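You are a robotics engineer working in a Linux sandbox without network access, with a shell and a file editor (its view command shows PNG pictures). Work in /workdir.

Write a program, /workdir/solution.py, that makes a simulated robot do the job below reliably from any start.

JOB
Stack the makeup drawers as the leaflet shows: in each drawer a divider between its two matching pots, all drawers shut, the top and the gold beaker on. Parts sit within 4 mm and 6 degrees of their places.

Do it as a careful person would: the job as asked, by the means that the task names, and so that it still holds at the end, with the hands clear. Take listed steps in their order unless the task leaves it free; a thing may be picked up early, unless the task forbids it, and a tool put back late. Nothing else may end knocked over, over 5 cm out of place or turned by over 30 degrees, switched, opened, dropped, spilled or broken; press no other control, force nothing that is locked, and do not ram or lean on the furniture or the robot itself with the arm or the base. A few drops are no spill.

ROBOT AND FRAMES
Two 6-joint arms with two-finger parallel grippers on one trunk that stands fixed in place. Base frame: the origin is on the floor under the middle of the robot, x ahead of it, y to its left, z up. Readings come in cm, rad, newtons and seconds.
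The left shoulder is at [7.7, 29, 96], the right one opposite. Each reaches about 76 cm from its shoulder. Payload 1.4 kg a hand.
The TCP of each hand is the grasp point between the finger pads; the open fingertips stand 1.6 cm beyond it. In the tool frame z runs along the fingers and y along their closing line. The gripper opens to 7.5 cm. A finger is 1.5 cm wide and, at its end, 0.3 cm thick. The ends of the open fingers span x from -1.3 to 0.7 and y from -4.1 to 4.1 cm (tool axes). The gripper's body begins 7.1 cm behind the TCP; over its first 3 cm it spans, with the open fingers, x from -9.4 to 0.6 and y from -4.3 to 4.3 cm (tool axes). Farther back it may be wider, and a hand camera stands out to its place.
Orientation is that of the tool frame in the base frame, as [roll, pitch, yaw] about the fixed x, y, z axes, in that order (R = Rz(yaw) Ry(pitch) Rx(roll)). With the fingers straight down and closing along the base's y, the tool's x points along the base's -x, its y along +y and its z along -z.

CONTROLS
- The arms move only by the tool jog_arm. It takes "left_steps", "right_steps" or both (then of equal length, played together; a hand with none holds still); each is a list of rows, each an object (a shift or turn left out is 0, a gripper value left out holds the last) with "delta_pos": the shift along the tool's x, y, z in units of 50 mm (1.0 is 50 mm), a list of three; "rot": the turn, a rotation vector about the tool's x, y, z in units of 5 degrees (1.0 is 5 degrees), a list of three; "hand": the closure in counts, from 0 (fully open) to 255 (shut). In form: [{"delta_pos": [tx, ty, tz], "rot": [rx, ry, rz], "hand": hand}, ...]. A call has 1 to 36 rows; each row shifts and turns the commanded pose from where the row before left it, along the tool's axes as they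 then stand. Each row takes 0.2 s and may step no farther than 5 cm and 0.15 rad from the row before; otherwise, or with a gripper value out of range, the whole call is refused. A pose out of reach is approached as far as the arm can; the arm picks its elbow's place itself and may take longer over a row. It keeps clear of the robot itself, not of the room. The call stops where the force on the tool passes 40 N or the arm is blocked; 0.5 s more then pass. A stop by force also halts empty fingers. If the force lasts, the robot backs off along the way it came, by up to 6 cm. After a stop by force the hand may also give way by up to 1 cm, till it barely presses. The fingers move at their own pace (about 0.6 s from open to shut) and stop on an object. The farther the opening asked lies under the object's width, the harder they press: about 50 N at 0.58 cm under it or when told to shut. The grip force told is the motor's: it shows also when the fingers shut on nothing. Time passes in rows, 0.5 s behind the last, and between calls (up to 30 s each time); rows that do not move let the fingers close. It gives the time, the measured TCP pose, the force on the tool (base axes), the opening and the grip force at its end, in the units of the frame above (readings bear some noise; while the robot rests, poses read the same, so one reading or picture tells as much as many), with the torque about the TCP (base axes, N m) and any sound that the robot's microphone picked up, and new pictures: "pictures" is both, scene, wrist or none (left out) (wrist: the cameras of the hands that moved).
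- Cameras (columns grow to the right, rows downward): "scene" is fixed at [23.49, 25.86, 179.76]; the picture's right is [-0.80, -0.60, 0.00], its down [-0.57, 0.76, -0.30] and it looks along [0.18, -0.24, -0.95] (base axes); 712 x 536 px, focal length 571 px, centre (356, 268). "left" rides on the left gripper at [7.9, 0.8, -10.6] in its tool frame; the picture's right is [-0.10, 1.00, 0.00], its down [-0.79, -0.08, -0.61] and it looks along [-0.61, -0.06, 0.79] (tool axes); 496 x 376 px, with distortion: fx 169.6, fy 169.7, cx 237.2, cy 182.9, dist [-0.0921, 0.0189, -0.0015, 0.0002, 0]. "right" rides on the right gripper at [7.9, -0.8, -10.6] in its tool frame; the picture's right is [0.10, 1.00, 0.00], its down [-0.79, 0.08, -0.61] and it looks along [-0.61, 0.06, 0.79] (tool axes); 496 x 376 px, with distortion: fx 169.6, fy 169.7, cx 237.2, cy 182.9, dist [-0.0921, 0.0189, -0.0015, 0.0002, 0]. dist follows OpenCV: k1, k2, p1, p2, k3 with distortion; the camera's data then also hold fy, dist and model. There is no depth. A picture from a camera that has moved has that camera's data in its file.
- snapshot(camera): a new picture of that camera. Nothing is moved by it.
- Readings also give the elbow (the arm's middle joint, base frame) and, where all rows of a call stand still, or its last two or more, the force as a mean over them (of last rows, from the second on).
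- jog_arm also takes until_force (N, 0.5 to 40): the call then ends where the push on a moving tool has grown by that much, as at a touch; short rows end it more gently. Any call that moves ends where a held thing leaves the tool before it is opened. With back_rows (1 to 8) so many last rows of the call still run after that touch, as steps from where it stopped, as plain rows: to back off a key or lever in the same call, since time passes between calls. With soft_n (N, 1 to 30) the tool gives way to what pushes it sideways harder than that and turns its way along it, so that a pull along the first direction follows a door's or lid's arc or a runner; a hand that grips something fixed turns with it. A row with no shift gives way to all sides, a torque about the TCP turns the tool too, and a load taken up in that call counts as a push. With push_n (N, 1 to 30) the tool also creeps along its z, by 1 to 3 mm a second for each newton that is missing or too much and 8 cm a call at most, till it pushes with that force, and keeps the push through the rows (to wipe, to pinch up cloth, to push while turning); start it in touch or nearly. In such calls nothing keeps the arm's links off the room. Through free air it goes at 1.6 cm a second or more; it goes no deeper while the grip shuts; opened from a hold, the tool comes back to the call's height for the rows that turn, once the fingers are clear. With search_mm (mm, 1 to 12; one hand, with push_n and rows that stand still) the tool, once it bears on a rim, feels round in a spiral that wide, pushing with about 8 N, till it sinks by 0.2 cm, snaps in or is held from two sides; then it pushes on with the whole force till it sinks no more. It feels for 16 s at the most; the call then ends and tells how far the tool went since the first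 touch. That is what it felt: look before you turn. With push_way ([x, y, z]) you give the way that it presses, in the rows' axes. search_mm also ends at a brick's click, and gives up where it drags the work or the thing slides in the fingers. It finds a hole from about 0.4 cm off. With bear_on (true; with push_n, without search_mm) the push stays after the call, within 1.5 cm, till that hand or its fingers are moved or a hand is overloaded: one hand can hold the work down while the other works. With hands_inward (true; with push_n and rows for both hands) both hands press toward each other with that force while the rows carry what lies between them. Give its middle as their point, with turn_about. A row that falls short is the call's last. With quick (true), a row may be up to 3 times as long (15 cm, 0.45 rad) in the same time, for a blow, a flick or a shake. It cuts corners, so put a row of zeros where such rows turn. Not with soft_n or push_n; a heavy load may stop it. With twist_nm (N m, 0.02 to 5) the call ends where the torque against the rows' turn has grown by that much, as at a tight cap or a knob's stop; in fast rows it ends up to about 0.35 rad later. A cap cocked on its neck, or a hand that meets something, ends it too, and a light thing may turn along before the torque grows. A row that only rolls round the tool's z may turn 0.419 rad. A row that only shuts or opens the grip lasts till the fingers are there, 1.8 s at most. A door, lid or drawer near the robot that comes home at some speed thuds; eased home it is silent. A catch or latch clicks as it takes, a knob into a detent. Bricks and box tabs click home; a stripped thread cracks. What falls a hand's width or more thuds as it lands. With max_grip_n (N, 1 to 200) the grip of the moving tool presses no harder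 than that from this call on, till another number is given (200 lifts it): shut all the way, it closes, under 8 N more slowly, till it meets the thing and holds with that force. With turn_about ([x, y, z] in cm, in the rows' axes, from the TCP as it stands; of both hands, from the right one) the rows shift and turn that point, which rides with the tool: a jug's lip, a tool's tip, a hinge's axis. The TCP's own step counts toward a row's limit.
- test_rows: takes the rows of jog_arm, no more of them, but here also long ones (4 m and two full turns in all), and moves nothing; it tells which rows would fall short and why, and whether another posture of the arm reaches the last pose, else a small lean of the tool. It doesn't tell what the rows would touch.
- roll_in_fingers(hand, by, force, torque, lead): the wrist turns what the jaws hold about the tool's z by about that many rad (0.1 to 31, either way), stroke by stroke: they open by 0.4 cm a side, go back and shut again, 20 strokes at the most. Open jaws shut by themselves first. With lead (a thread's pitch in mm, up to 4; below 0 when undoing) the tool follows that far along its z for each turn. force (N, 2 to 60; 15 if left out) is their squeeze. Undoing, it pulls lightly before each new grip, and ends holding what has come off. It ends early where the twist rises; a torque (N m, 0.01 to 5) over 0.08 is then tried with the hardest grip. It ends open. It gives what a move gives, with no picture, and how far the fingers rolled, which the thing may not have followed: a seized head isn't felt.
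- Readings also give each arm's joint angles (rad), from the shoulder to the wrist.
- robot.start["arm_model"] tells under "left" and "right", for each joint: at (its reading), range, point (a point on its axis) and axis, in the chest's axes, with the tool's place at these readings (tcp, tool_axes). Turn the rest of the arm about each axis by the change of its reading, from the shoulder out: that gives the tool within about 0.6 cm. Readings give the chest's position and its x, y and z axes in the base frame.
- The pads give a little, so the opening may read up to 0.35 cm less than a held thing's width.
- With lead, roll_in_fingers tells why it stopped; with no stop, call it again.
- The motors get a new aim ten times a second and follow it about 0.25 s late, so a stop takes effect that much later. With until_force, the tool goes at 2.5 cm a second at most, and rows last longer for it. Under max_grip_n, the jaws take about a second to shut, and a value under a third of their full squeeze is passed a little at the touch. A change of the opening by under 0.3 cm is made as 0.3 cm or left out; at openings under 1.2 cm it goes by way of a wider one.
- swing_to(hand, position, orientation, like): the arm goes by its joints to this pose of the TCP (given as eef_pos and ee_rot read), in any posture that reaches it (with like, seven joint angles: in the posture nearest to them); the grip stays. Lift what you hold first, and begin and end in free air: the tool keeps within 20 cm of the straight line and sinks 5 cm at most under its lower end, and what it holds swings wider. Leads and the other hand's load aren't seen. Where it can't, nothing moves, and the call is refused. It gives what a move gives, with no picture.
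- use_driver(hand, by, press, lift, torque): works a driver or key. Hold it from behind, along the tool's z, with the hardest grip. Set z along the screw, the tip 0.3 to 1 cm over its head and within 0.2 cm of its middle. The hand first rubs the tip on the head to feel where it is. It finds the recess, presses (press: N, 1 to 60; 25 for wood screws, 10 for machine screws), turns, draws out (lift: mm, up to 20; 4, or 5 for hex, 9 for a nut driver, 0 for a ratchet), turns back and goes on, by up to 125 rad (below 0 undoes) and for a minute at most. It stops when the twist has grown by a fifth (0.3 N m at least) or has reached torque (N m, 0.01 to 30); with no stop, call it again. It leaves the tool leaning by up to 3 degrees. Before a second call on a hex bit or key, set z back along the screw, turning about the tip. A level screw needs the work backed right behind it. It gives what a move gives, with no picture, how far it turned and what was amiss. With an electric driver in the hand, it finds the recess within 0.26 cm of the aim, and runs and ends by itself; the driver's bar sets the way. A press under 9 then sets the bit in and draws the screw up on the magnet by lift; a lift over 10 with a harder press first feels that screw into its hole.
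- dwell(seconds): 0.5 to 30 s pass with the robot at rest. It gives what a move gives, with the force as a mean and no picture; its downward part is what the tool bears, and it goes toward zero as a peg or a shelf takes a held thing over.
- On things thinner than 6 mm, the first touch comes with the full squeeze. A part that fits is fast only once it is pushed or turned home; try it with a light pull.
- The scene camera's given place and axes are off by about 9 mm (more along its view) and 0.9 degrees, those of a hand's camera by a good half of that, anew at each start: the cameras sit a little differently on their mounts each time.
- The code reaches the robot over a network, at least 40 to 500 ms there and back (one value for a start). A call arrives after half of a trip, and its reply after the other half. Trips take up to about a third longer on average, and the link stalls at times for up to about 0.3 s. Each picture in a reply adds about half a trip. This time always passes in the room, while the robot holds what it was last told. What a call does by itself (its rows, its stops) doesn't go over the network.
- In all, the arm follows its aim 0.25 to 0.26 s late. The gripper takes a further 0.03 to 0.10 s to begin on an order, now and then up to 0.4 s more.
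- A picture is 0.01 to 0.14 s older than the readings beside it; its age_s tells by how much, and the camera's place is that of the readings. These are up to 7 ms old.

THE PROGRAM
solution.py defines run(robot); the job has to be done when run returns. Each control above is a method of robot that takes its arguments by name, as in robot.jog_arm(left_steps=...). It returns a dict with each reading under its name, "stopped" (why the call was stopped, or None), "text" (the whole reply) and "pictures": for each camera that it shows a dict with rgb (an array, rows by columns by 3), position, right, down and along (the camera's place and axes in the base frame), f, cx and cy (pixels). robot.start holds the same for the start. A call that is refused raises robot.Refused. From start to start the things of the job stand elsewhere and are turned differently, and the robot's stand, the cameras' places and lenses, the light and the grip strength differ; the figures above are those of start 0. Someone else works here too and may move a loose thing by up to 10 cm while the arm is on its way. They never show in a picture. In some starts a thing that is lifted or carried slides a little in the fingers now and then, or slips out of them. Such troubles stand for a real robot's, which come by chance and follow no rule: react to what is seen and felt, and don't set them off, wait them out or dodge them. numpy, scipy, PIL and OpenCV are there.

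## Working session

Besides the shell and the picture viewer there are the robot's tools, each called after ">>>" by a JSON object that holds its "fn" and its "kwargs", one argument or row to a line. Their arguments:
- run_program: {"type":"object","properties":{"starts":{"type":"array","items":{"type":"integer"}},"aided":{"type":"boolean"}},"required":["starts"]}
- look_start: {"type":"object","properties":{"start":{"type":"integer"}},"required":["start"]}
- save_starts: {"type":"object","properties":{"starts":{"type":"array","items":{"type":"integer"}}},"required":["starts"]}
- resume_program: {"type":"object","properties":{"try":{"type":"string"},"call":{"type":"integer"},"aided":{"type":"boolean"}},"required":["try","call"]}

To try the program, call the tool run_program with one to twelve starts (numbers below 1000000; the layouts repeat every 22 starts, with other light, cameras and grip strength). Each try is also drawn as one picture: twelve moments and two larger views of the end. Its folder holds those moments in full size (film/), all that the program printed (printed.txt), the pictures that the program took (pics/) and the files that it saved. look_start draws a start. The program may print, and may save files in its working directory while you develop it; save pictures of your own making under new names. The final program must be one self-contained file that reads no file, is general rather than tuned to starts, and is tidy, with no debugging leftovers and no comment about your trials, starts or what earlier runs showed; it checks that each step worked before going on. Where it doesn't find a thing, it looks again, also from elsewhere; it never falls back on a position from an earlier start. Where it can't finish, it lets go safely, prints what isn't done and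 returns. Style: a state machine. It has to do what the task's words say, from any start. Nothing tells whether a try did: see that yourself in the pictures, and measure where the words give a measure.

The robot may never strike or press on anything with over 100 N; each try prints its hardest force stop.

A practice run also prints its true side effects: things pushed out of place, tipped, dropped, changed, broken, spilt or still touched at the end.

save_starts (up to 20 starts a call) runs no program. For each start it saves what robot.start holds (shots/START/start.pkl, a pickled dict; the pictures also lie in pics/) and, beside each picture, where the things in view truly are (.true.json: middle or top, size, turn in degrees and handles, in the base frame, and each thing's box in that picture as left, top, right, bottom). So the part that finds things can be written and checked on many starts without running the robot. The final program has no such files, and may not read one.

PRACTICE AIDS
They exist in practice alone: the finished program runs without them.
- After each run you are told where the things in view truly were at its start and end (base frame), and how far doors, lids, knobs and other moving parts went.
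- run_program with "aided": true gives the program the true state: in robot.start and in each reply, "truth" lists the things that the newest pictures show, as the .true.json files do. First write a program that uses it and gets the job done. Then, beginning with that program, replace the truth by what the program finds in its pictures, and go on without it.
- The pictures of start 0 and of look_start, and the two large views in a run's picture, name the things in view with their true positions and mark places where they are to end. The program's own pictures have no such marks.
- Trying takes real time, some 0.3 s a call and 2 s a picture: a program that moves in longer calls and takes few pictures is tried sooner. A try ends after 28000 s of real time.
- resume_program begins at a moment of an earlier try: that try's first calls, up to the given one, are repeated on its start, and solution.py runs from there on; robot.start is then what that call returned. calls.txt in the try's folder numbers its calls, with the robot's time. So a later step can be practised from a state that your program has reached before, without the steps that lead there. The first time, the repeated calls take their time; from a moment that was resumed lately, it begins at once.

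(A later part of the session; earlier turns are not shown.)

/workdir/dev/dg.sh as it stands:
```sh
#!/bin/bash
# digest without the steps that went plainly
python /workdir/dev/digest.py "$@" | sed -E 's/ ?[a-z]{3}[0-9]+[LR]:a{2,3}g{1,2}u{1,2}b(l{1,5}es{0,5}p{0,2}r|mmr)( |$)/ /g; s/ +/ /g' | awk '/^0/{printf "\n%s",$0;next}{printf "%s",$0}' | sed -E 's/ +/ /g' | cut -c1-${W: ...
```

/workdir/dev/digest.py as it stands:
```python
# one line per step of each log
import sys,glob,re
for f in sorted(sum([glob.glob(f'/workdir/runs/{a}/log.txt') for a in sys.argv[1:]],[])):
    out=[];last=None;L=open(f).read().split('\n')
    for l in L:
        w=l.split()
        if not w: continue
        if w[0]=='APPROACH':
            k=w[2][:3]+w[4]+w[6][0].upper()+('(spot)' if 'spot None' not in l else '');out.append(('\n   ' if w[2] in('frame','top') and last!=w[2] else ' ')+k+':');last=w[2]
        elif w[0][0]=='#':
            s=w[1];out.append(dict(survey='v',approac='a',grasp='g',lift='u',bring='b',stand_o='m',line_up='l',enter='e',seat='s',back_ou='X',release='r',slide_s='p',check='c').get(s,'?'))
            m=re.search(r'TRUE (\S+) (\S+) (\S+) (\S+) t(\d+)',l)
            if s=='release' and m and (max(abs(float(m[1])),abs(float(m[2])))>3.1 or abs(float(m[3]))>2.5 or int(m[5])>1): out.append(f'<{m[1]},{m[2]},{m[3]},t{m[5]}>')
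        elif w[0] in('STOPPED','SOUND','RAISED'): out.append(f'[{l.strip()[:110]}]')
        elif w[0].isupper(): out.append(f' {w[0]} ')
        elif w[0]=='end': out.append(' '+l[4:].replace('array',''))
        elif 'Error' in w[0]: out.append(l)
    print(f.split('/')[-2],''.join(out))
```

>>> {"fn": "run_program", "kwargs": {
  "starts": [196,197,198,199,200,201,202,203,204,205,206,207],
  "aided": true
}}

```text
start 196: the program ran to its end; ended at 888 s after 252 calls; force stops 0; side effects: none; picture: runs/030_start196/film.png
truly, at the start (base frame, cm): drawer tower base middle [60.1, -1.8, 78.1], turned 51.0 degrees; makeup drawer middle [50.4, 35.5, 76.6], turned -90.0 degrees; drawer divider middle [54.8, -17.0, 76.7], turned -90.0 degrees; face balm pot middle [38.8, -16.0, 76.1], turned -90.0 degrees; face balm pot middle [47.6, -24.0, 76.1], turned -104.0 degrees; stacking frame middle [63.7, 18.0, 77.5], turned -90.0 degrees; makeup drawer middle [51.2, 18.0, 76.6], turned -90.0 degrees; drawer divider middle [54.8, -21.0, 76.7], turned -90.0 degrees; eye shadow pot middle [38.8, -30.0, 76.1], turned -90.0 degrees; eye shadow pot middle [45.8, -16.0, 76.1], turned -90.0 degrees; stacking frame middle [38.1, 15.0, 77.5], turned 91.0 degrees; makeup drawer middle [38.6, 35.5, 76.6], turned -90.0 degrees; drawer divider middle [54.8, -25.0, 76.7], turned -90.0 degrees; lip balm pot middle [38.8, -23.0, 76.1], turned -90.0 degrees; lip balm pot middle [45.8, -30.0, 76.1], turned -90.0 degrees; tower top middle [63.7, 35.5, 76.7], turned -90.0 degrees
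truly, at the end (base frame, cm): drawer tower base middle [43.3, -4.3, 78.1], turned 180.0 degrees; makeup drawer middle [43.3, -3.2, 78.3], turned 180.0 degrees; stacking frame middle [43.3, -4.4, 87.9], turned 180.0 degrees; makeup drawer middle [43.2, -3.2, 82.9], turned 180.0 degrees; stacking frame middle [43.2, -4.3, 83.3], turned 180.0 degrees; makeup drawer middle [43.4, -3.3, 87.5], turned 180.0 degrees; tower top middle [43.3, -4.4, 91.7], turned 180.0 degrees; brush beaker middle [46.7, -4.4, 93.9], turned -74.0 degrees; divider holder middle [54.8, -20.8, 75.4], turned -90.0 degrees

start 197: the program ran to its end; ended at 889 s after 252 calls; force stops 0; side effects: none; picture: runs/030_start197/film.png
truly, at the start (base frame, cm): drawer tower base middle [61.4, -4.7, 78.1], turned -143.0 degrees; makeup drawer middle [50.0, 34.1, 76.6], turned -89.0 degrees; drawer divider middle [55.3, -18.3, 76.7], turned -89.0 degrees; face balm pot middle [39.3, -17.7, 76.1], turned -89.0 degrees; face balm pot middle [46.5, -24.5, 76.1], turned -89.0 degrees; stacking frame middle [63.7, 16.8, 77.5], turned -89.0 degrees; makeup drawer middle [51.4, 19.3, 76.6], turned 15.0 degrees; drawer divider middle [55.4, -22.3, 76.7], turned -89.0 degrees; eye shadow pot middle [39.6, -31.6, 76.1], turned -89.0 degrees; eye shadow pot middle [46.3, -17.5, 76.1], turned -89.0 degrees; stacking frame middle [31.9, 12.6, 77.3], turned 26.0 degrees; makeup drawer middle [38.2, 33.8, 76.6], turned -89.0 degrees; drawer divider middle [55.5, -26.3, 76.7], turned -89.0 degrees; lip balm pot middle [39.5, -24.7, 76.1], turned -89.0 degrees; lip balm pot middle [46.6, -31.5, 76.1], turned -89.0 degrees; tower top middle [63.3, 34.3, 76.7], turned -89.0 degrees
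truly, at the end (base frame, cm): drawer tower base middle [41.5, -3.6, 78.1], turned -90.0 degrees; makeup drawer middle [40.4, -3.7, 78.3], turned -90.0 degrees; drawer divider middle [41.3, -3.7, 83.0], turned -89.0 degrees; stacking frame middle [41.6, -3.7, 87.9], turned -89.0 degrees; makeup drawer middle [40.5, -3.7, 82.9], turned -90.0 degrees; drawer divider middle [41.2, -3.7, 78.4], turned -89.0 degrees; eye shadow pot middle [41.3, -6.5, 82.8], turned 1.0 degrees; eye shadow pot middle [41.2, -0.7, 82.8], turned -12.0 degrees; stacking frame middle [41.5, -3.6, 83.3], turned -90.0 degrees; makeup drawer middle [40.5, -3.7, 87.5], turned -89.0 degrees; drawer divider middle [41.3, -3.7, 87.6], turned -89.0 degrees; lip balm pot middle [41.1, -6.6, 87.4], turned 15.0 degrees; tower top middle [41.6, -3.6, 91.7], turned -89.0 degrees; brush beaker middle [41.6, -0.2, 93.9], turned -38.0 degrees; divider holder middle [55.4, -22.4, 75.4], turned -89.0 degrees

start 198: the program ran to its end; ended at 842 s after 251 calls; force stops 0; side effects: none; picture: runs/030_start198/film.png
truly, at the start (base frame, cm): drawer tower base middle [54.3, 0.4, 78.1], turned 161.0 degrees; makeup drawer middle [50.3, 34.3, 76.6], turned -91.0 degrees; drawer divider middle [53.8, -18.3, 76.7], turned -91.0 degrees; face balm pot middle [37.8, -17.0, 76.1], turned -91.0 degrees; face balm pot middle [45.8, -22.5, 76.1], turned -1.0 degrees; stacking frame middle [63.4, 16.6, 77.5], turned -91.0 degrees; makeup drawer middle [50.9, 16.8, 76.6], turned -91.0 degrees; drawer divider middle [53.7, -22.3, 76.7], turned -91.0 degrees; eye shadow pot middle [37.6, -31.0, 76.1], turned -91.0 degrees; eye shadow pot middle [44.8, -17.1, 76.1], turned -91.0 degrees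; stacking frame middle [30.4, 17.6, 77.2], turned -66.0 degrees; makeup drawer middle [38.5, 34.5, 76.6], turned -91.0 degrees; drawer divider middle [53.7, -26.3, 76.7], turned -91.0 degrees; lip balm pot middle [37.7, -24.0, 76.1], turned -91.0 degrees; lip balm pot middle [44.6, -31.1, 76.1], turned -91.0 degrees; tower top middle [63.6, 34.1, 76.7], turned -91.0 degrees
truly, at the end (base frame, cm): drawer tower base middle [41.1, -2.4, 78.1], turned -90.0 degrees; makeup drawer middle [40.0, -2.4, 78.3], turned -90.0 degrees; drawer divider middle [40.9, -2.3, 87.6], turned -89.0 degrees; stacking frame middle [41.1, -2.5, 83.3], turned -90.0 degrees; makeup drawer middle [40.0, -2.6, 82.9], turned -90.0 degrees; drawer divider middle [40.9, -2.6, 83.0], turned -89.0 degrees; eye shadow pot middle [40.8, 0.2, 82.8], turned -16.0 degrees; stacking frame middle [41.1, -2.4, 87.9], turned -89.0 degrees; makeup drawer middle [40.1, -2.4, 87.5], turned -89.0 degrees; drawer divider middle [40.9, -2.4, 78.4], turned -90.0 degrees; lip balm pot middle [40.8, 0.5, 87.4], turned -14.0 degrees; lip balm pot middle [40.9, -5.3, 87.4], turned 15.0 degrees; tower top middle [41.2, -2.4, 91.7], turned -89.0 degrees; brush beaker middle [41.1, 0.8, 93.9], turned -78.0 degrees; divider holder middle [53.7, -22.3, 75.4], turned -91.0 degrees

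start 199: the program ran to its end; ended at 944 s after 291 calls; force stops 0; side effects: none; picture: runs/030_start199/film.png
truly, at the start (base frame, cm): drawer tower base middle [59.4, -3.7, 78.1], turned -76.0 degrees; makeup drawer middle [50.0, 33.2, 76.6], turned -89.0 degrees; drawer divider middle [55.5, -19.2, 76.7], turned -89.0 degrees; face balm pot middle [39.5, -18.6, 76.1], turned -89.0 degrees; face balm pot middle [46.7, -25.4, 76.1], turned -89.0 degrees; stacking frame middle [63.7, 16.0, 77.5], turned -89.0 degrees; makeup drawer middle [52.8, 16.2, 76.6], turned -81.0 degrees; drawer divider middle [55.6, -23.2, 76.7], turned -89.0 degrees; eye shadow pot middle [39.8, -32.6, 76.1], turned -89.0 degrees; eye shadow pot middle [46.5, -18.4, 76.1], turned -89.0 degrees; stacking frame middle [32.8, 11.3, 77.4], turned 121.0 degrees; makeup drawer middle [38.2, 32.9, 76.6], turned -89.0 degrees; drawer divider middle [55.7, -27.2, 76.7], turned -89.0 degrees; lip balm pot middle [39.7, -25.6, 76.1], turned -89.0 degrees; lip balm pot middle [46.8, -32.4, 76.1], turned -89.0 degrees; tower top middle [63.3, 33.5, 76.7], turned -89.0 degrees
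truly, at the end (base frame, cm): drawer tower base middle [41.5, -6.0, 78.1], turned -89.0 degrees; makeup drawer middle [40.4, -6.0, 78.3], turned -89.0 degrees; drawer divider middle [41.3, -6.1, 83.0], turned -90.0 degrees; stacking frame middle [41.5, -6.0, 87.9], turned -90.0 degrees; makeup drawer middle [40.5, -6.1, 82.9], turned -89.0 degrees; drawer divider middle [41.4, -6.0, 87.6], turned -90.0 degrees; eye shadow pot middle [41.2, -3.1, 82.8], turned 0.0 degrees; stacking frame middle [41.5, -6.0, 83.3], turned -89.0 degrees; makeup drawer middle [40.5, -6.0, 87.5], turned -90.0 degrees; drawer divider middle [41.2, -5.9, 78.4], turned -89.0 degrees; lip balm pot middle [41.4, -8.9, 87.4], turned 1.0 degrees; lip balm pot middle [41.3, -3.2, 87.4], turned 25.0 degrees; tower top middle [41.6, -6.0, 91.7], turned -90.0 degrees; brush beaker middle [41.6, -2.7, 93.9], turned -60.0 degrees; divider holder middle [55.6, -23.3, 75.4], turned -89.0 degrees

start 200: the program ran to its end; ended at 990 s after 295 calls; force stops 0; side effects: none; picture: runs/030_start200/film.png
truly, at the start (base frame, cm): drawer tower base middle [56.8, -2.4, 78.1], turned 56.0 degrees; makeup drawer middle [50.7, 35.5, 76.6], turned -90.0 degrees; drawer divider middle [55.0, -17.0, 76.7], turned -90.0 degrees; face balm pot middle [39.0, -16.0, 76.1], turned -90.0 degrees; face balm pot middle [46.0, -23.0, 76.1], turned -90.0 degrees; stacking frame middle [64.0, 18.0, 77.5], turned -90.0 degrees; makeup drawer middle [51.5, 18.0, 76.6], turned -90.0 degrees; drawer divider middle [55.0, -21.0, 76.7], turned -90.0 degrees; eye shadow pot middle [39.0, -30.0, 76.1], turned -90.0 degrees; eye shadow pot middle [46.0, -16.0, 76.1], turned -90.0 degrees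; stacking frame middle [30.3, 13.6, 77.2], turned -115.0 degrees; makeup drawer middle [38.9, 35.5, 76.6], turned -90.0 degrees; drawer divider middle [55.0, -25.0, 76.7], turned -90.0 degrees; lip balm pot middle [39.0, -23.0, 76.1], turned -90.0 degrees; lip balm pot middle [46.0, -30.0, 76.1], turned -90.0 degrees; tower top middle [64.0, 35.5, 76.7], turned -90.0 degrees
truly, at the end (base frame, cm): drawer tower base middle [41.8, -2.2, 78.1], turned -90.0 degrees; makeup drawer middle [40.7, -2.2, 78.3], turned -90.0 degrees; drawer divider middle [41.7, -2.2, 87.6], turned -90.0 degrees; stacking frame middle [41.9, -2.1, 87.9], turned -90.0 degrees; makeup drawer middle [40.8, -2.1, 82.9], turned -90.0 degrees; drawer divider middle [41.5, -2.2, 78.4], turned -90.0 degrees; eye shadow pot middle [41.6, 0.8, 82.8], turned -2.0 degrees; eye shadow pot middle [41.5, -4.9, 82.8], turned -18.0 degrees; stacking frame middle [41.8, -2.1, 83.3], turned -90.0 degrees; makeup drawer middle [40.8, -2.2, 87.5], turned -90.0 degrees; drawer divider middle [41.6, -2.1, 83.0], turned -90.0 degrees; lip balm pot middle [41.7, 0.7, 87.4], turned -16.0 degrees; lip balm pot middle [41.6, -5.0, 87.4], turned 11.0 degrees; tower top middle [41.9, -2.2, 91.7], turned -90.0 degrees; brush beaker middle [42.0, 1.2, 93.9], turned -61.0 degrees; divider holder middle [55.0, -21.0, 75.4], turned -90.0 degrees

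start 201: the program ran to its end; ended at 839 s after 250 calls; force stops 0; side effects: none; picture: runs/030_start201/film.png
truly, at the start (base frame, cm): drawer tower base middle [60.5, 17.8, 78.1], turned 160.0 degrees; makeup drawer middle [50.6, 54.3, 76.6], turned -89.0 degrees; drawer divider middle [55.4, 1.8, 76.7], turned -89.0 degrees; face balm pot middle [39.4, 2.7, 76.1], turned -89.0 degrees; face balm pot middle [46.5, -4.3, 76.1], turned -89.0 degrees; stacking frame middle [39.3, 33.9, 77.5], turned -102.0 degrees; makeup drawer middle [51.6, 36.8, 76.6], turned -89.0 degrees; drawer divider middle [55.4, -2.2, 76.7], turned -89.0 degrees; eye shadow pot middle [39.5, -11.3, 76.1], turned -89.0 degrees; eye shadow pot middle [45.7, 3.7, 76.1], turned -42.0 degrees; stacking frame middle [32.0, 16.9, 77.3], turned -60.0 degrees; makeup drawer middle [38.8, 54.2, 76.6], turned -89.0 degrees; drawer divider middle [55.5, -6.2, 76.7], turned -89.0 degrees; lip balm pot middle [39.5, -4.3, 76.1], turned -89.0 degrees; lip balm pot middle [46.5, -11.3, 76.1], turned -89.0 degrees; tower top middle [63.8, 50.5, 76.7], turned -91.0 degrees
truly, at the end (base frame, cm): drawer tower base middle [51.8, 17.7, 78.1], turned -165.0 degrees; makeup drawer middle [51.5, 18.7, 78.3], turned -165.0 degrees; stacking frame middle [51.9, 17.7, 83.3], turned -165.0 degrees; makeup drawer middle [51.6, 18.7, 82.9], turned -165.0 degrees; stacking frame middle [51.8, 17.6, 87.9], turned -165.0 degrees; makeup drawer middle [51.6, 18.7, 87.5], turned -165.0 degrees; lip balm pot middle [48.8, 17.1, 87.4], turned -31.0 degrees; tower top middle [51.9, 17.6, 91.7], turned -165.0 degrees; brush beaker middle [55.0, 18.5, 93.9], turned -102.0 degrees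; green felt board middle [51.8, 17.8, 74.4], turned -89.0 degrees

start 202: the program ran to its end; ended at 856 s after 268 calls; force stops 0; side effects: none; picture: runs/030_start202/film.png
truly, at the start (base frame, cm): drawer tower base middle [51.8, 1.7, 78.1], turned 165.0 degrees; makeup drawer middle [47.7, 30.9, 76.6], turned -79.0 degrees; drawer divider middle [51.3, -17.8, 76.7], turned -90.0 degrees; face balm pot middle [35.3, -16.7, 76.1], turned -90.0 degrees; face balm pot middle [42.3, -23.8, 76.1], turned -90.0 degrees; stacking frame middle [60.5, 17.1, 77.5], turned -90.0 degrees; makeup drawer middle [48.0, 17.2, 76.6], turned -90.0 degrees; drawer divider middle [51.3, -21.8, 76.7], turned -90.0 degrees; eye shadow pot middle [35.2, -30.7, 76.1], turned -90.0 degrees; eye shadow pot middle [42.3, -16.8, 76.1], turned -90.0 degrees; stacking frame middle [33.4, 16.4, 77.5], turned 81.0 degrees; makeup drawer middle [35.5, 34.8, 76.6], turned -90.0 degrees; drawer divider middle [51.3, -25.8, 76.7], turned -90.0 degrees; lip balm pot middle [35.3, -23.7, 76.1], turned -90.0 degrees; lip balm pot middle [42.2, -30.8, 76.1], turned -90.0 degrees; tower top middle [60.6, 34.6, 76.7], turned -90.0 degrees
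truly, at the end (base frame, cm): drawer tower base middle [44.2, -2.3, 78.1], turned -106.0 degrees; makeup drawer middle [43.2, -2.1, 78.3], turned -106.0 degrees; stacking frame middle [44.2, -2.3, 87.9], turned -106.0 degrees; makeup drawer middle [43.2, -2.1, 82.9], turned -106.0 degrees; drawer divider middle [44.0, -2.3, 87.6], turned -106.0 degrees; stacking frame middle [44.2, -2.3, 83.3], turned -106.0 degrees; makeup drawer middle [43.2, -2.1, 87.5], turned -106.0 degrees; drawer divider middle [44.0, -2.3, 83.0], turned -106.0 degrees; tower top middle [44.3, -2.3, 91.7], turned -106.0 degrees; brush beaker middle [45.3, 0.9, 93.9], turned 110.0 degrees; divider holder middle [51.3, -21.8, 75.4], turned -90.0 degrees; red t-shirt middle [55.3, 56.4, 78.4], its own corners (two of the hem, then the upper outer ends) [[56.0, 47.0, 74.3], [53.4, 57.4, 74.2], [68.1, 48.3, 75.2], [49.3, 49.5, 74.1]], the middle of its top edge [58.4, 67.4, 74.5], 12% lying open

start 203: the program ran to its end; ended at 914 s after 274 calls; force stops 0; side effects: none; picture: runs/030_start203/film.png
truly, at the start (base frame, cm): drawer tower base middle [61.1, -0.5, 78.1], turned 133.0 degrees; makeup drawer middle [50.7, 35.5, 76.6], turned -90.0 degrees; drawer divider middle [55.0, -17.0, 76.7], turned -90.0 degrees; face balm pot middle [39.0, -16.0, 76.1], turned -90.0 degrees; face balm pot middle [46.0, -23.0, 76.1], turned -90.0 degrees; stacking frame middle [64.0, 18.0, 77.5], turned -90.0 degrees; makeup drawer middle [51.5, 18.0, 76.6], turned -90.0 degrees; drawer divider middle [55.0, -21.0, 76.7], turned -90.0 degrees; eye shadow pot middle [39.0, -30.0, 76.1], turned -90.0 degrees; eye shadow pot middle [46.0, -16.0, 76.1], turned -90.0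 degrees; stacking frame middle [32.1, 14.6, 77.3], turned -122.0 degrees; makeup drawer middle [38.9, 35.5, 76.6], turned -90.0 degrees; drawer divider middle [55.0, -25.0, 76.7], turned -90.0 degrees; lip balm pot middle [39.0, -23.0, 76.1], turned -90.0 degrees; lip balm pot middle [46.0, -30.0, 76.1], turned -90.0 degrees; tower top middle [64.0, 35.5, 76.7], turned -90.0 degrees
truly, at the end (base frame, cm): drawer tower base middle [42.4, -0.2, 78.1], turned -105.0 degrees; makeup drawer middle [41.3, 0.0, 78.3], turned -105.0 degrees; drawer divider middle [42.2, -0.2, 87.6], turned -105.0 degrees; stacking frame middle [42.4, -0.2, 83.3], turned -105.0 degrees; makeup drawer middle [41.3, 0.2, 82.9], turned -105.0 degrees; drawer divider middle [42.1, 0.0, 83.0], turned -105.0 degrees; stacking frame middle [42.4, -0.2, 87.9], turned -105.0 degrees; makeup drawer middle [41.4, 0.1, 87.5], turned -105.0 degrees; tower top middle [42.5, -0.2, 91.7], turned -105.0 degrees; brush beaker middle [43.4, 3.0, 93.9], turned -46.0 degrees; divider holder middle [55.0, -21.0, 75.4], turned -90.0 degrees

start 204: the program ran to its end; ended at 925 s after 284 calls; force stops 0; side effects: none; picture: runs/030_start204/film.png
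truly, at the start (base frame, cm): drawer tower base middle [61.0, -3.2, 78.1], turned 51.0 degrees; makeup drawer middle [50.5, 34.7, 76.6], turned -89.0 degrees; drawer divider middle [56.2, -17.7, 76.7], turned -89.0 degrees; face balm pot middle [39.7, -15.4, 76.1], turned 85.0 degrees; face balm pot middle [47.3, -23.9, 76.1], turned -89.0 degrees; stacking frame middle [64.2, 17.5, 77.5], turned -89.0 degrees; makeup drawer middle [51.7, 17.2, 76.6], turned -89.0 degrees; drawer divider middle [56.3, -21.7, 76.7], turned -89.0 degrees; eye shadow pot middle [40.5, -31.1, 76.1], turned -89.0 degrees; eye shadow pot middle [47.1, -16.9, 76.1], turned -89.0 degrees; stacking frame middle [33.4, 16.1, 77.4], turned 177.0 degrees; makeup drawer middle [38.7, 34.4, 76.6], turned -89.0 degrees; drawer divider middle [56.4, -25.7, 76.7], turned -89.0 degrees; lip balm pot middle [40.3, -24.1, 76.1], turned -89.0 degrees; lip balm pot middle [47.5, -30.9, 76.1], turned -89.0 degrees; tower top middle [63.8, 35.0, 76.7], turned -89.0 degrees
truly, at the end (base frame, cm): drawer tower base middle [42.8, 0.3, 78.1], turned -92.0 degrees; makeup drawer middle [41.7, 0.3, 78.3], turned -92.0 degrees; drawer divider middle [42.6, 0.3, 78.4], turned -92.0 degrees; stacking frame middle [42.8, 0.3, 87.9], turned -92.0 degrees; makeup drawer middle [41.7, 0.4, 82.9], turned -92.0 degrees; stacking frame middle [42.8, 0.3, 83.3], turned -92.0 degrees; makeup drawer middle [41.8, 0.3, 87.5], turned -92.0 degrees; drawer divider middle [42.6, 0.4, 83.0], turned -92.0 degrees; tower top middle [42.8, 0.3, 91.7], turned -92.0 degrees; brush beaker middle [43.0, 3.6, 93.9], turned -31.0 degrees; divider holder middle [56.2, -21.7, 75.4], turned -88.0 degrees

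start 205: the program ran to its end; ended at 869 s after 265 calls; force stops 0; side effects: none; picture: runs/030_start205/film.png
truly, at the start (base frame, cm): drawer tower base middle [50.8, -4.6, 78.1], turned 142.0 degrees; makeup drawer middle [41.2, 30.3, 76.6], turned -91.0 degrees; drawer divider middle [44.2, -22.3, 76.7], turned -91.0 degrees; face balm pot middle [28.2, -20.9, 76.1], turned -91.0 degrees; face balm pot middle [35.1, -28.1, 76.1], turned -91.0 degrees; stacking frame middle [54.0, 12.5, 77.5], turned -91.0 degrees; makeup drawer middle [41.5, 12.8, 76.6], turned -91.0 degrees; drawer divider middle [44.1, -26.3, 76.7], turned -91.0 degrees; eye shadow pot middle [27.9, -34.9, 76.1], turned -91.0 degrees; eye shadow pot middle [34.4, -20.1, 76.1], turned 176.0 degrees; stacking frame middle [20.3, 15.0, 77.2], turned -70.0 degrees; makeup drawer middle [29.4, 30.5, 76.6], turned -91.0 degrees; drawer divider middle [44.0, -30.3, 76.7], turned -91.0 degrees; lip balm pot middle [28.1, -27.9, 76.1], turned -91.0 degrees; lip balm pot middle [34.9, -35.1, 76.1], turned -91.0 degrees; tower top middle [54.5, 29.9, 76.7], turned -91.0 degrees
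truly, at the end (base frame, cm): drawer tower base middle [32.6, -4.7, 78.1], turned -105.0 degrees; makeup drawer middle [31.6, -4.5, 78.3], turned -105.0 degrees; stacking frame middle [32.7, -4.8, 87.9], turned -105.0 degrees; makeup drawer middle [31.6, -4.4, 82.9], turned -104.0 degrees; stacking frame middle [32.7, -4.7, 83.3], turned -105.0 degrees; makeup drawer middle [31.7, -4.6, 87.5], turned -105.0 degrees; tower top middle [32.7, -4.8, 91.7], turned -104.0 degrees; brush beaker middle [33.6, -1.6, 93.9], turned -44.0 degrees; divider holder middle [44.1, -26.3, 75.4], turned -91.0 degrees; red t-shirt middle [50.2, 51.4, 78.4], its own corners (two of the hem, then the upper outer ends) [[51.0, 42.0, 74.3], [48.4, 52.4, 74.2], [63.1, 43.3, 75.2], [44.3, 44.5, 74.1]], the middle of its top edge [53.4, 62.4, 74.5], 12% lying open; green felt board middle [41.1, -6.2, 74.4], turned -91.0 degrees

start 206: the program ran to its end; ended at 953 s after 290 calls; force stops 0; side effects: none; picture: runs/030_start206/film.png
truly, at the start (base frame, cm): drawer tower base middle [58.4, -4.7, 78.1], turned 113.0 degrees; makeup drawer middle [50.7, 35.5, 76.6], turned -90.0 degrees; drawer divider middle [55.0, -17.0, 76.7], turned -90.0 degrees; face balm pot middle [39.0, -16.0, 76.1], turned -90.0 degrees; face balm pot middle [44.7, -23.8, 76.1], turned 171.0 degrees; stacking frame middle [64.0, 18.0, 77.5], turned -90.0 degrees; makeup drawer middle [51.5, 18.0, 76.6], turned -90.0 degrees; drawer divider middle [55.0, -21.0, 76.7], turned -90.0 degrees; eye shadow pot middle [39.0, -30.0, 76.1], turned -90.0 degrees; eye shadow pot middle [46.0, -16.0, 76.1], turned -90.0 degrees; stacking frame middle [33.3, 14.6, 77.4], turned 167.0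 degrees; makeup drawer middle [37.3, 32.3, 76.6], turned -40.0 degrees; drawer divider middle [55.0, -25.0, 76.7], turned -90.0 degrees; lip balm pot middle [39.0, -23.0, 76.1], turned -90.0 degrees; lip balm pot middle [46.0, -30.0, 76.1], turned -90.0 degrees; tower top middle [64.0, 35.5, 76.7], turned -90.0 degrees
truly, at the end (base frame, cm): drawer tower base middle [41.8, -2.4, 78.1], turned -90.0 degrees; makeup drawer middle [40.7, -2.5, 78.3], turned -90.0 degrees; drawer divider middle [41.7, -2.4, 87.6], turned -90.0 degrees; stacking frame middle [41.8, -2.4, 83.3], turned -90.0 degrees; makeup drawer middle [40.8, -2.5, 82.9], turned -90.0 degrees; drawer divider middle [41.6, -2.4, 78.4], turned -90.0 degrees; eye shadow pot middle [41.5, 0.4, 82.8], turned 0.0 degrees; stacking frame middle [41.8, -2.4, 87.9], turned -90.0 degrees; makeup drawer middle [40.8, -2.4, 87.5], turned -90.0 degrees; drawer divider middle [41.6, -2.5, 83.0], turned -90.0 degrees; lip balm pot middle [41.7, 0.5, 87.4], turned -16.0 degrees; lip balm pot middle [41.6, -5.4, 87.4], turned 11.0 degrees; tower top middle [41.9, -2.4, 91.7], turned -90.0 degrees; brush beaker middle [42.0, 0.9, 93.9], turned -74.0 degrees; divider holder middle [55.0, -21.1, 75.4], turned -90.0 degrees

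start 207: the program ran to its end; ended at 1010 s after 310 calls; force stops 0; side effects: none; picture: runs/030_start207/film.png
truly, at the start (base frame, cm): drawer tower base middle [59.1, -3.7, 78.1], turned -125.0 degrees; makeup drawer middle [51.7, 35.8, 76.6], turned -90.0 degrees; drawer divider middle [55.7, -16.7, 76.7], turned -90.0 degrees; face balm pot middle [39.7, -15.6, 76.1], turned -90.0 degrees; face balm pot middle [46.7, -22.7, 76.1], turned -90.0 degrees; stacking frame middle [64.9, 18.2, 77.5], turned -90.0 degrees; makeup drawer middle [52.4, 18.3, 76.6], turned -90.0 degrees; drawer divider middle [55.7, -20.7, 76.7], turned -90.0 degrees; eye shadow pot middle [39.6, -29.6, 76.1], turned -90.0 degrees; eye shadow pot middle [48.5, -16.9, 76.1], turned 1.0 degrees; stacking frame middle [33.8, 14.0, 77.3], turned -91.0 degrees; makeup drawer middle [39.9, 35.9, 76.6], turned -90.0 degrees; drawer divider middle [55.7, -24.7, 76.7], turned -90.0 degrees; lip balm pot middle [41.3, -21.4, 76.1], turned -169.0 degrees; lip balm pot middle [46.6, -29.7, 76.1], turned -90.0 degrees; tower top middle [65.0, 35.7, 76.7], turned -90.0 degrees
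truly, at the end (base frame, cm): drawer tower base middle [47.0, -1.5, 78.1], turned -104.0 degrees; makeup drawer middle [46.0, -1.3, 78.3], turned -104.0 degrees; drawer divider middle [46.9, -1.3, 87.6], turned -104.0 degrees; stacking frame middle [47.1, -1.4, 87.9], turned -104.0 degrees; makeup drawer middle [46.0, -1.2, 82.9], turned -104.0 degrees; drawer divider middle [46.8, -1.4, 83.0], turned -103.0 degrees; stacking frame middle [47.1, -1.5, 83.3], turned -104.0 degrees; makeup drawer middle [46.1, -1.1, 87.5], turned -104.0 degrees; drawer divider middle [46.8, -1.5, 78.4], turned -104.0 degrees; tower top middle [47.1, -1.4, 91.7], turned -104.0 degrees; brush beaker middle [48.0, 1.9, 93.9], turned -60.0 degrees; divider holder middle [55.7, -20.8, 75.4], turned -90.0 degrees
```

```bash
cd /workdir; W=420 dev/dg.sh '030*' | sed -E 's/div[0-9]+[LR]:a+g+ubl+eesr ?//g; s/pot[0-9]+[LR]:aagubles+r ?//g; s/ FINISH cpu [0-9]+ site//; s/v{8,}//'; cat dev/pots.py | head -30; python dev/pots.py '030*' | tail -15
```

```text
030_start196  (([42., -4.]), 180)
030_start197  fra10L:aaaaggubllller (([40.5, -4. ]), -90)
030_start198  bea16R:a (([40.5, -2. ]), -90)
030_start199  bas0R:aaaag[STOPPED stopped in row 9 (right hand): the held thing left the tool; the commanded pose is now the measured on][RAISED stopped in row 9 (right hand): the held] RECOVER FIND_DROPPED ? bas0R:aaggguubmmr fra6L:aagublllllllller fra10L:aagublllllller pot11R:aagg pot11R:a FIND_AGAIN ? bea16R:aagublllesssXlllesssr 
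030_start200  bas0R(spot):aaguubmmr fra10L:aaaagublllller top15L:aaaaguubllller bea16R:a FIND_AGAIN ? bea16R:aaggublllllesssXlllesssXlllllesssr (([42., -2.]), -90)
030_start201  pot11L:aaggubllessssssr top15L:aagggubller bea16L:aaaaagggubllller (([51., 18.]), -165)
030_start202  dra2L:aagub FIND_TOWER ???lllespr fra10L:aagggubl DRAWER_OUT ler bea16R:aagublllllesssXlllesssXlller (([45., -2.]), -105)
030_start203  bas0L(spot):aaguubmmr div7R:aagubleXlleesr div11R:aaggg RECOVER ? top15L:aaagubllleXllller (([42., 0.]), -105)
030_start204  bas0R(spot):aaguubmmr bas0L:aaaaguubmmr div11R:aagubleXlleesr (([42., 0.]), -90)
030_start205  div2R:aagublleXleesr fra6L:aagubl SET_ASIDE bmmr <-3.2,0.5,0.7,t0> top15L:aagubllllllleXller (([31.5, -6. ]), -105)
030_start206  bas0L(spot):aaguubmmr div2R:aagubleXllleXllleXlleesr dra6L:aagub FIND_TOWER ???lllespr (([42., -2.]), -90)
030_start207  fra10L:aagubllllller pot11R:aagggublesssssssssss[RAISED out of reach] RECOVER ? SET_ASIDE bmm[RAISED a row fell short] RECOVER ? pot11R:a pot11L:[RAISED a row fell short] RECOVER ? pot11R:aagubllesssssssssssr<-6.4,0.8,0.7,t0> top15L:aaagubllllller (([46.5, -2. ]), -105)

exec(open('/workdir/dev/lib.py').read())
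H=dict(base=3.3,frame=2.7,top=1.9,drawer=1.8,divider=1.55,pot=1.35,beaker=3.5)
rows=[]
for run in sorted(sum([glob.glob('/workdir/runs/'+a) for a in sys.argv[1:]],[])):
    TR=pickle.load(open(run+'/trace.pkl','rb'))[0]
    for i,t in enumerate(TR):
        if t['tag']!='release' or not t['truth']: continue
        held=[j for j,p in enumerate(TR[i-1]['parts']) if p[3]]
        if not held or TR[i-1]['parts'][held[0]][0]!='pot': continue
        tp=truth_parts(t['truth']);P=t['parts'][held[0]][2]
        if P[2,3]<76: continue
        D=min([p[2] for p in t['parts'] if p[0]=='drawer'],key=lambda T:length(T[:3,3]-P[:3,3]))
        B=[p[2] for p in t['parts'] if p[0]=='base'][0];Bt=[T for k,n,T,_ in tp if k=='base']
        if not Bt: continue
        Bt=Bt[0];G=Bt@inverse(B)
        near=lambda k,T:min([x[2] for x in tp if x[0]==k],key=lambda U:length(U[:3,3]-(G@T)[:3,3]))
        Pt,Dt=near('pot',P),near('drawer',D);e=(inverse(B)@t['eye'])[:3,3]-(inverse(B)@P)[:3,3]
        r=np.r_[(inverse(D)@P)[:2,3]*10,(inverse(Dt)@Pt)[:2,3]*10,((inverse(B)@D)[:2,3]-(inverse(Bt)@Dt)[:2,3])*10,((inverse(B)@P)[:2,3]-(inverse(Bt)@Pt)[:2,3])*10,e[:2],(inverse(Bt)@Dt)[1,3]*10+3.2]
        r[0]-=28.8*np.sign(r[0]);r[2]-=28.8*np.sign(r[2]);rows.append(r)
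        if abs(r[3])>2.2 or abs(r[2])>2.2: print(run[-7:],t['n'],'est',r[:2].round(1),'true',r[2:4].round(1),'drawer err',r[4:6].round(1),'pot err',r[6:8].round(1),'cam',r[8:10].round(),'dr out',r[10].round(1))
R=np.array(rows);print(len(R),'mean',R.mean(0).round(2),'\nsd',R.std(0).round(2));print(np.corrcoef(np.c_[R[:,1]-R[:,3],R[:,5],R[:,7],R[:,8:11]].T)[:3].round(2))
tart197 72 est [-0.8  0.8] true [-2.2  0. ] drawer err [-0.6  0. ] pot err [0.8 0.8] cam [10.  1.] dr out 0.2
tart197 224 est [ 0.9 -1.1] true [ 0.3 -2.5] drawer err [-0.2 -1.4] pot err [ 0.4 -0.3] cam [12.  1.] dr out 1.2
tart201 218 est [ 0.6 -0. ] true [2.4 0.2] drawer err [ 1.8 -0.9] pot err [-0.  -1.1] cam [11. -1.] dr out 1.0
tart202 159 est [1.7 0.8] true [ 2.2 -0.1] drawer err [-0.4 -1.8] pot err [-1.  -0.3] cam [10.  0.] dr out 2.0
tart204 224 est [-1.9  1.7] true [-2.5  0.9] drawer err [-0.6 -1.1] pot err [ 0.  -0.4] cam [13.  1.] dr out 1.2
tart205 150 est [-1.3  0.5] true [-3.2  0.5] drawer err [-0.3 -0.6] pot err [ 1.6 -0.2] cam [12.  1.] dr out 0.8
tart205 228 est [-0.5 -0.1] true [-2.7 -1. ] drawer err [-0.9 -2. ] pot err [ 1.3 -1.1] cam [11.  1.] dr out 2.2
tart207 247 est [-1.7  1.9] true [-6.4  0.8] drawer err [ 1.5 -1.6] pot err [ 6.1 -0.4] cam [13.  1.] dr out 1.5
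74 mean [ 0.12  0.34 -0.08 -0.07 -0.14 -0.63  0.06 -0.2  10.82  0.68  0.74] 
sd [0.72 0.59 1.33 0.77 0.66 0.7  0.99 0.51 2.75 0.6  0.68]
[[ 1.   -0.7   0.18 -0.12  0.23  0.64]
 [-0.7   1.    0.54 -0.02 -0.07 -0.97]
 [ 0.18  0.54  1.   -0.18  0.18 -0.56]]
```

```bash
cd /workdir; awk '/^APPROACH pink pot/{f=1} /^APPROACH wood top/{f=0} f' runs/030_start207/log.txt | cut -c1-170
```

```text
APPROACH pink pot at 11 cm right at [ 40.62 -21.77  74.79] lean 0 yaw -173 grip [0.76 0.   2.5 ] tilt 28 cost 0.9 spot None
 #193 approac r w5.41 Fz0 off0.2 T@g 2.7 0.4 54.0/0.1 0.1 -0.3 | po*64 dr54
 #194 approac r w5.41 Fz1 off0.3 T@g 2.6 -0.6 32.8/-0.1 -0.1 0.3 | po*62 dr49
 #195 grasp r w5.41 Fz1 off0.3 T@g 3.0 -0.7 0.3/-0.3 -0.0 0.0 | po*55 dr56
 #196 grasp r w5.41 Fz1 off0.2 T@g 3.6 0.2 -0.5/-0.0 -0.3 0.0 | po*55 dr35
 #197 grasp r w5.41 Fz2 off0.2 T@g -0.1 -0.2 0.1/-0.1 -0.1 0.0 | po*58 ba33
 #199 lift r w3.73 Fz-2 off-0.3 P@g 236.6 -6.1 -76.6/-0.1 -0.0 -68.5 hand 1.1 0.1 -0.4/0.1 0.4 -0.1 TRUE 236.4 -5.7 -76.3 -65 t0 | po*62 dr47
 #200 bring r w3.73 Fz1 off-0.6 P@g -1.7 1.7 64.1/-0.1 -0.6 0.2 hand 1.2 0.2 -0.5/0.2 0.6 -0.2 TRUE -2.5 1.7 64.7 3 t0 | dr55 po*64
 #201 line_up r w3.73 Fz3 off-0.5 P@g 0.6 -0.4 41.6/-0.3 -0.3 -0.1 TRUE 0.2 -0.7 41.7 3 t1 | dr51 po*61
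 #202 enter r w3.73 Fz1 off0.2 P@g 0.5 0.4 16.0/-0.1 -0.4 -0.2 TRUE -1.0 0.0 16.7 3 t1 | dr39 po*56
 #203 seat r w3.73 Fz-1 off-0.4 P@g -3.6 0.4 5.9/0.2 7.2 0.1 TRUE -1.0 0.0 4.7 3 t1 | dr40 po*28
 #204 seat r w3.73 Fz-1 off0.3 P@g -0.6 -0.0 3.9/-0.1 0.5 0.0 TRUE 0.2 -0.7 2.7 3 t6 | dr52 po*32
 #205 seat r w3.73 Fz3 off0.4 P@g -4.0 1.4 7.2/0.1 9.3 -0.2 TRUE -0.1 0.3 2.7 3 t6 | dr51 po*33
 #206 seat r w3.73 Fz3 off0.7 P@g -1.8 2.1 12.8/0.5 -1.0 0.2 TRUE -2.2 0.8 4.7 3 t14 | dr52 po*25
 #207 seat r w3.73 Fz3 off0.4 P@g -2.7 2.3 11.1/0.8 1.6 -0.2 TRUE -2.2 0.8 4.7 3 t12 | dr48 po*28
 #208 seat r w3.73 Fz2 off1.4 P@g -2.5 2.5 11.2/0.5 0.5 0.0 TRUE -2.2 0.8 4.7 3 t13 | dr49 po*28
 #209 seat r w3.73 Fz5 off1.1 P@g -1.1 1.5 11.4/0.6 0.5 -0.0 TRUE -1.0 0.0 4.7 3 t13 | dr51 po*27
 #210 seat r w3.73 Fz2 off1.6 P@g -0.9 1.4 11.4/0.5 0.3 -0.0 TRUE -1.0 0.0 4.7 3 t12 | dr48 po*26
 #211 seat r w3.73 Fz4 off1.2 P@g -0.9 1.5 11.2/0.8 0.7 0.0 TRUE -1.0 0.0 4.7 3 t12 | dr52 po*23
 #212 seat r w3.73 Fz6 off1.4 P@g -1.0 1.6 11.2/1.1 1.0 -0.1 TRUE -1.0 0.0 4.7 3 t12 | dr46 po*21
 #213 seat r w3.73 Fz5 off1.8 P@g -2.5 2.0 9.3/1.3 9.3 -0.2 TRUE -2.2 0.8 3.7 3 t11 | dr50 po*28
   RAISED out of reach
RECOVER 
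 #214 recover r w3.73 Fz-0 off0.2 P@g -2.2 1.5 40.1/0.6 37.7 0.0 hand 16.4 -1.0 0.7/0.1 -49.5 0.0 TRUE -0.8 -0.9 34.7 3 t12 | dr52 po*17
SET_ASIDE 
 #215 bring r w3.73 Fz0 off0.3 P@g 1.7 -4.6 16.6/1.3 -0.0 -0.6 hand 16.5 -1.1 0.6/0.4 -50.0 -0.0 | po*25
 #216 stand_o r w3.73 Fz3 off1.5 P@g 1.5 -4.9 14.2/-0.2 -0.9 0.1 | po*31
 #217 stand_o r w3.73 Fz6 off3.0 P@g 4.6 -2.6 13.5/-0.4 -2.4 0.4 | po*28
   RAISED a row fell short
RECOVER 
 #219 recover r w4.92 Fz-1 off-3.8 P@g 18.3 -6.1 -0.1/0.0 0.0 0.4 | po*72
APPROACH pink pot at 11 cm right at [39.61 11.43 74.79] lean 0 yaw -135 grip [0.76 0.   2.5 ] tilt 28 cost 2.4 spot None
 #220 approac r w5.41 Fz1 off-2.9 T@g 4.6 -18.0 20.0/0.2 -0.6 -0.2 | po*60
APPROACH pink pot at 11 cm left at [40.45 10.17 74.78] lean 0 yaw -45 grip [-0.82  0.    2.37] tilt 37 cost 2.7 spot None
   RAISED a row fell short
RECOVER 
 #223 recover r w5.41 Fz-1 off-0.9 P@g -72.3 -80.0 -111.9/0.0 0.1 59.0 TRUE -72.6 -80.7 -112.3 87 t0 | 
APPROACH pink pot at 11 cm right at [40.45 10.17 74.78] lean 0 yaw 165 grip [0.82 0.   2.37] tilt 37 cost 4.1 spot None
 #225 approac r w5.41 Fz0 off-0.4 T@g 1.5 -2.0 63.0/-1.5 -1.8 -0.4 | po*64 dr62 di18
 #226 approac r w5.41 Fz1 off-0.6 T@g 3.0 1.2 35.1/0.1 -0.9 -0.1 | po*60
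 #227 grasp r w5.41 Fz-0 off-0.7 T@g 1.1 -1.1 -1.4/-0.3 -0.2 -0.2 | po*47
 #229 lift r w3.73 Fz-2 off-1.8 P@g -75.0 -80.6 -73.9/0.2 0.9 -90.8 hand -2.4 0.2 -2.7/-0.1 -1.1 -0.0 TRUE -75.5 -81.4 -74.3 87 t0 | po*60
 #231 bring r w3.73 Fz1 off-1.7 P@g 3.8 3.5 61.9/0.7 -0.8 -0.7 hand -2.3 0.2 -2.6/0.0 -0.7 -0.1 TRUE 2.4 2.9 61.7 177 t2 | dr51 po*62
 #232 line_up r w3.73 Fz-1 off-1.3 P@g -0.8 -1.3 33.4/-0.6 -0.8 0.2 TRUE -1.8 -1.2 33.7 178 t2 | dr44 po*60
 #233 line_up r w3.73 Fz-2 off-2.1 P@g 0.3 0.4 38.0/-0.4 -0.1 0.2 TRUE -1.0 0.0 38.7 178 t1 | dr41 po*58
 #234 enter r w3.73 Fz1 off-1.0 P@g 0.3 1.8 19.6/0.1 -0.1 -0.0 TRUE -1.3 1.0 20.7 178 t1 | dr36 po*54
 #235 seat r w3.73 Fz1 off-1.0 P@g 0.1 0.7 3.1/-0.2 -0.8 -0.1 TRUE -1.0 0.0 3.7 178 t1 | dr39 po*45
 #236 seat r w3.73 Fz2 off-0.9 P@g -2.9 1.2 0.5/0.2 0.4 0.0 TRUE -4.2 0.3 1.7 178 t1 | dr37
 #237 seat r w3.73 Fz-2 off-2.3 P@g 1.0 -0.2 1.2/-0.3 -0.2 0.1 TRUE -0.8 -0.9 1.7 178 t0 | dr40
 #238 seat r w3.73 Fz-1 off-2.0 P@g 1.7 1.9 9.6/0.0 -6.8 -0.0 TRUE -2.5 1.7 6.7 178 t0 | dr42 po*56
 #239 seat r w3.73 Fz1 off-1.7 P@g 1.0 1.4 6.2/0.1 -0.2 0.2 TRUE -3.5 1.5 3.7 178 t7 | dr50 po*39
 #240 seat r w3.73 Fz1 off-1.2 P@g -0.6 2.6 6.2/0.3 -0.3 -0.3 TRUE -4.7 2.2 3.7 177 t8 | dr52 po*45
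 #241 seat r w3.73 Fz0 off-1.5 P@g -0.7 0.1 6.3/0.2 -0.3 0.1 TRUE -5.1 0.0 3.7 178 t9 | dr50 po*44
 #242 seat r w3.73 Fz5 off-0.2 P@g -0.8 0.1 5.9/0.1 -0.4 0.1 TRUE -5.1 0.0 3.7 178 t9 | dr46 po*45
 #243 seat r w3.73 Fz5 off0.2 P@g -2.0 -1.1 6.2/0.0 0.4 -0.0 TRUE -5.1 0.0 3.7 177 t10 | 
 #244 seat r w3.73 Fz5 off0.6 P@g -2.4 -0.5 5.6/-0.2 1.4 -0.0 TRUE -5.1 0.0 3.7 177 t10 | 
 #245 seat r w3.73 Fz8 off1.2 P@g -1.9 1.5 5.2/-0.3 1.5 -0.3 TRUE -5.4 1.0 3.7 177 t9 | 
 #247 release r w4.95 Fz-2 off-1.8 P@g -1.7 1.9 2.8/-0.4 0.6 -0.3 TRUE -6.4 0.8 0.7 177 t0 | dr40 po*35
APPROACH pink pot at 11 cm right at [46.76  1.39 86.27] lean 1 yaw -134 grip [0.76 0.   2.5 ] tilt 28 cost 3.9 spot None
 #248 approac r w4.95 Fz1 off-1.4 T@g 3.5 4.4 56.0/-0.4 0.8 -0.2 | dr45 po*55 ba13
 #249 approac r w4.95 Fz0 off-0.8 T@g 0.3 0.5 33.7/-0.0 -0.2 0.1 | dr45 po*52 ba28
 #250 grasp r w4.95 Fz2 off-0.8 T@g 1.4 -0.1 0.1/-0.1 0.1 0.2 | dr45 po*37 ba28
 #252 lift r w3.73 Fz-2 off-2.1 P@g -4.3 -0.3 33.9/-0.7 -1.8 -30.4 hand -2.6 0.0 -0.8/0.1 0.6 -0.0 TRUE -5.1 0.0 33.7 177 t1 | dr45 po*58 ba30
 #253 bring r w3.73 Fz0 off-1.7 P@g 0.2 1.4 68.3/0.3 0.5 -0.2 hand -2.9 0.0 -0.5/-0.0 0.3 0.0 TRUE -0.1 0.3 68.7 -153 t1 | dr49 po*59
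 #254 line_up r w3.73 Fz2 off-0.9 P@g -2.7 -1.9 41.3/0.2 0.1 0.5 TRUE -3.5 -2.6 41.7 -152 t1 | dr46 po*60
 #255 line_up r w3.73 Fz-0 off-1.5 P@g -0.2 -1.5 39.0/-0.3 -0.1 0.1 TRUE -0.5 -1.9 38.7 -152 t1 | dr47 po*60
 #256 line_up r w3.73 Fz-1 off-1.7 P@g 1.2 2.5 42.7/0.2 0.0 -0.2 TRUE 1.6 1.7 42.7 -153 t1 | dr42 po*60
 #257 line_up r w3.73 Fz1 off-1.5 P@g 0.0 0.0 39.3/-0.2 0.2 -0.0 TRUE 0.2 -0.7 39.7 -152 t1 | dr44 po*60
 #258 enter r w3.73 Fz-2 off-1.2 P@g -0.2 -1.0 18.8/-0.2 0.1 0.2 TRUE -0.5 -1.9 18.7 -152 t1 | dr40 po*45
 #259 seat r w3.73 Fz-0 off-0.9 P@g -0.1 -0.9 4.8/-0.1 0.1 0.1 TRUE -0.5 -1.9 5.7 -152 t1 | dr37 po*34
 #260 seat r w3.73 Fz-0 off-1.1 P@g 0.4 -0.4 4.5/0.1 -0.2 0.0 TRUE 0.4 -1.7 5.7 -152 t0 | dr40 po*35
 #261 seat r w3.73 Fz1 off-0.9 P@g -0.3 -0.7 0.6/-0.2 0.0 -0.1 TRUE -0.5 -1.9 1.7 -152 t1 | dr38 po*35
 #263 release r w4.92 Fz-1 off-1.3 P@g -0.5 -0.8 0.7/0.1 -0.6 -0.1 TRUE -0.5 -1.9 0.7 -152 t0 | dr45 po*51
APPROACH pink pot at 11 cm right at [ 45.88 -29.89  74.81] lean 0 yaw 164 grip [0.68 0.   2.61] tilt 19 cost 0.4 spot None
 #264 approac r w5.41 Fz2 off-1.3 T@g 0.5 -2.3 53.7/1.0 -0.3 0.4 | po*67
 #265 approac r w5.41 Fz-2 off-1.2 T@g 0.8 -0.3 31.6/0.2 -0.1 0.4 | po*66
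 #266 grasp r w5.41 Fz1 off-1.2 T@g 0.6 0.9 -0.4/0.3 -0.2 -0.0 | po*63
 #268 lift r w3.73 Fz-2 off-1.8 P@g 248.0 66.2 -77.8/-0.3 -0.2 -92.5 hand -1.7 0.2 -1.0/-0.2 -0.3 0.0 TRUE 248.7 65.3 -77.3 13 t0 | po*61
 #269 bring r w3.73 Fz0 off-1.7 P@g 1.5 3.1 69.8/0.1 0.5 -0.3 hand -1.9 0.2 -0.8/-0.1 0.2 -0.0 TRUE 2.5 2.9 70.7 105 t1 | po*60 dr54
 #270 line_up r w3.73 Fz0 off-1.6 P@g -0.7 0.1 42.1/0.3 0.2 -0.2 TRUE 0.3 -0.7 43.7 106 t1 | po*60 dr42
 #271 enter r w3.73 Fz1 off-1.0 P@g -1.7 -0.8 22.0/-0.2 -0.1 0.3 TRUE -0.7 -1.0 23.7 106 t1 | dr36 po*57 fr34
 #272 seat r w3.73 Fz-0 off-1.3 P@g -0.8 -0.5 4.2/0.2 0.2 0.1 TRUE 0.3 -0.7 5.7 106 t1 | dr35 po*64 fr33 po30
 #273 seat r w3.73 Fz1 off-1.2 P@g -0.2 -0.9 4.6/0.0 0.3 0.2 TRUE 1.5 -1.5 5.7 106 t1 | po*66 po32
 #274 seat r w3.73 Fz0 off-0.8 P@g -1.7 0.4 3.1/0.1 0.6 -0.2 TRUE 0.1 0.2 4.7 106 t1 | po*60 fr34 po34
 #275 seat r w3.73 Fz-1 off-1.3 P@g -0.7 -0.4 4.2/-0.2 0.2 0.0 TRUE 0.3 -0.7 5.7 106 t0 | dr36 po*66
 #276 seat r w3.73 Fz-0 off-1.1 P@g -0.4 0.2 0.1/-0.1 0.0 0.1 TRUE 1.3 -0.5 0.7 106 t0 | 
 #278 release r w4.92 Fz-1 off-1.6 P@g -0.0 0.4 -0.2/0.3 -0.4 0.0 TRUE 1.3 -0.5 0.7 106 t0 | dr46 po*63
```

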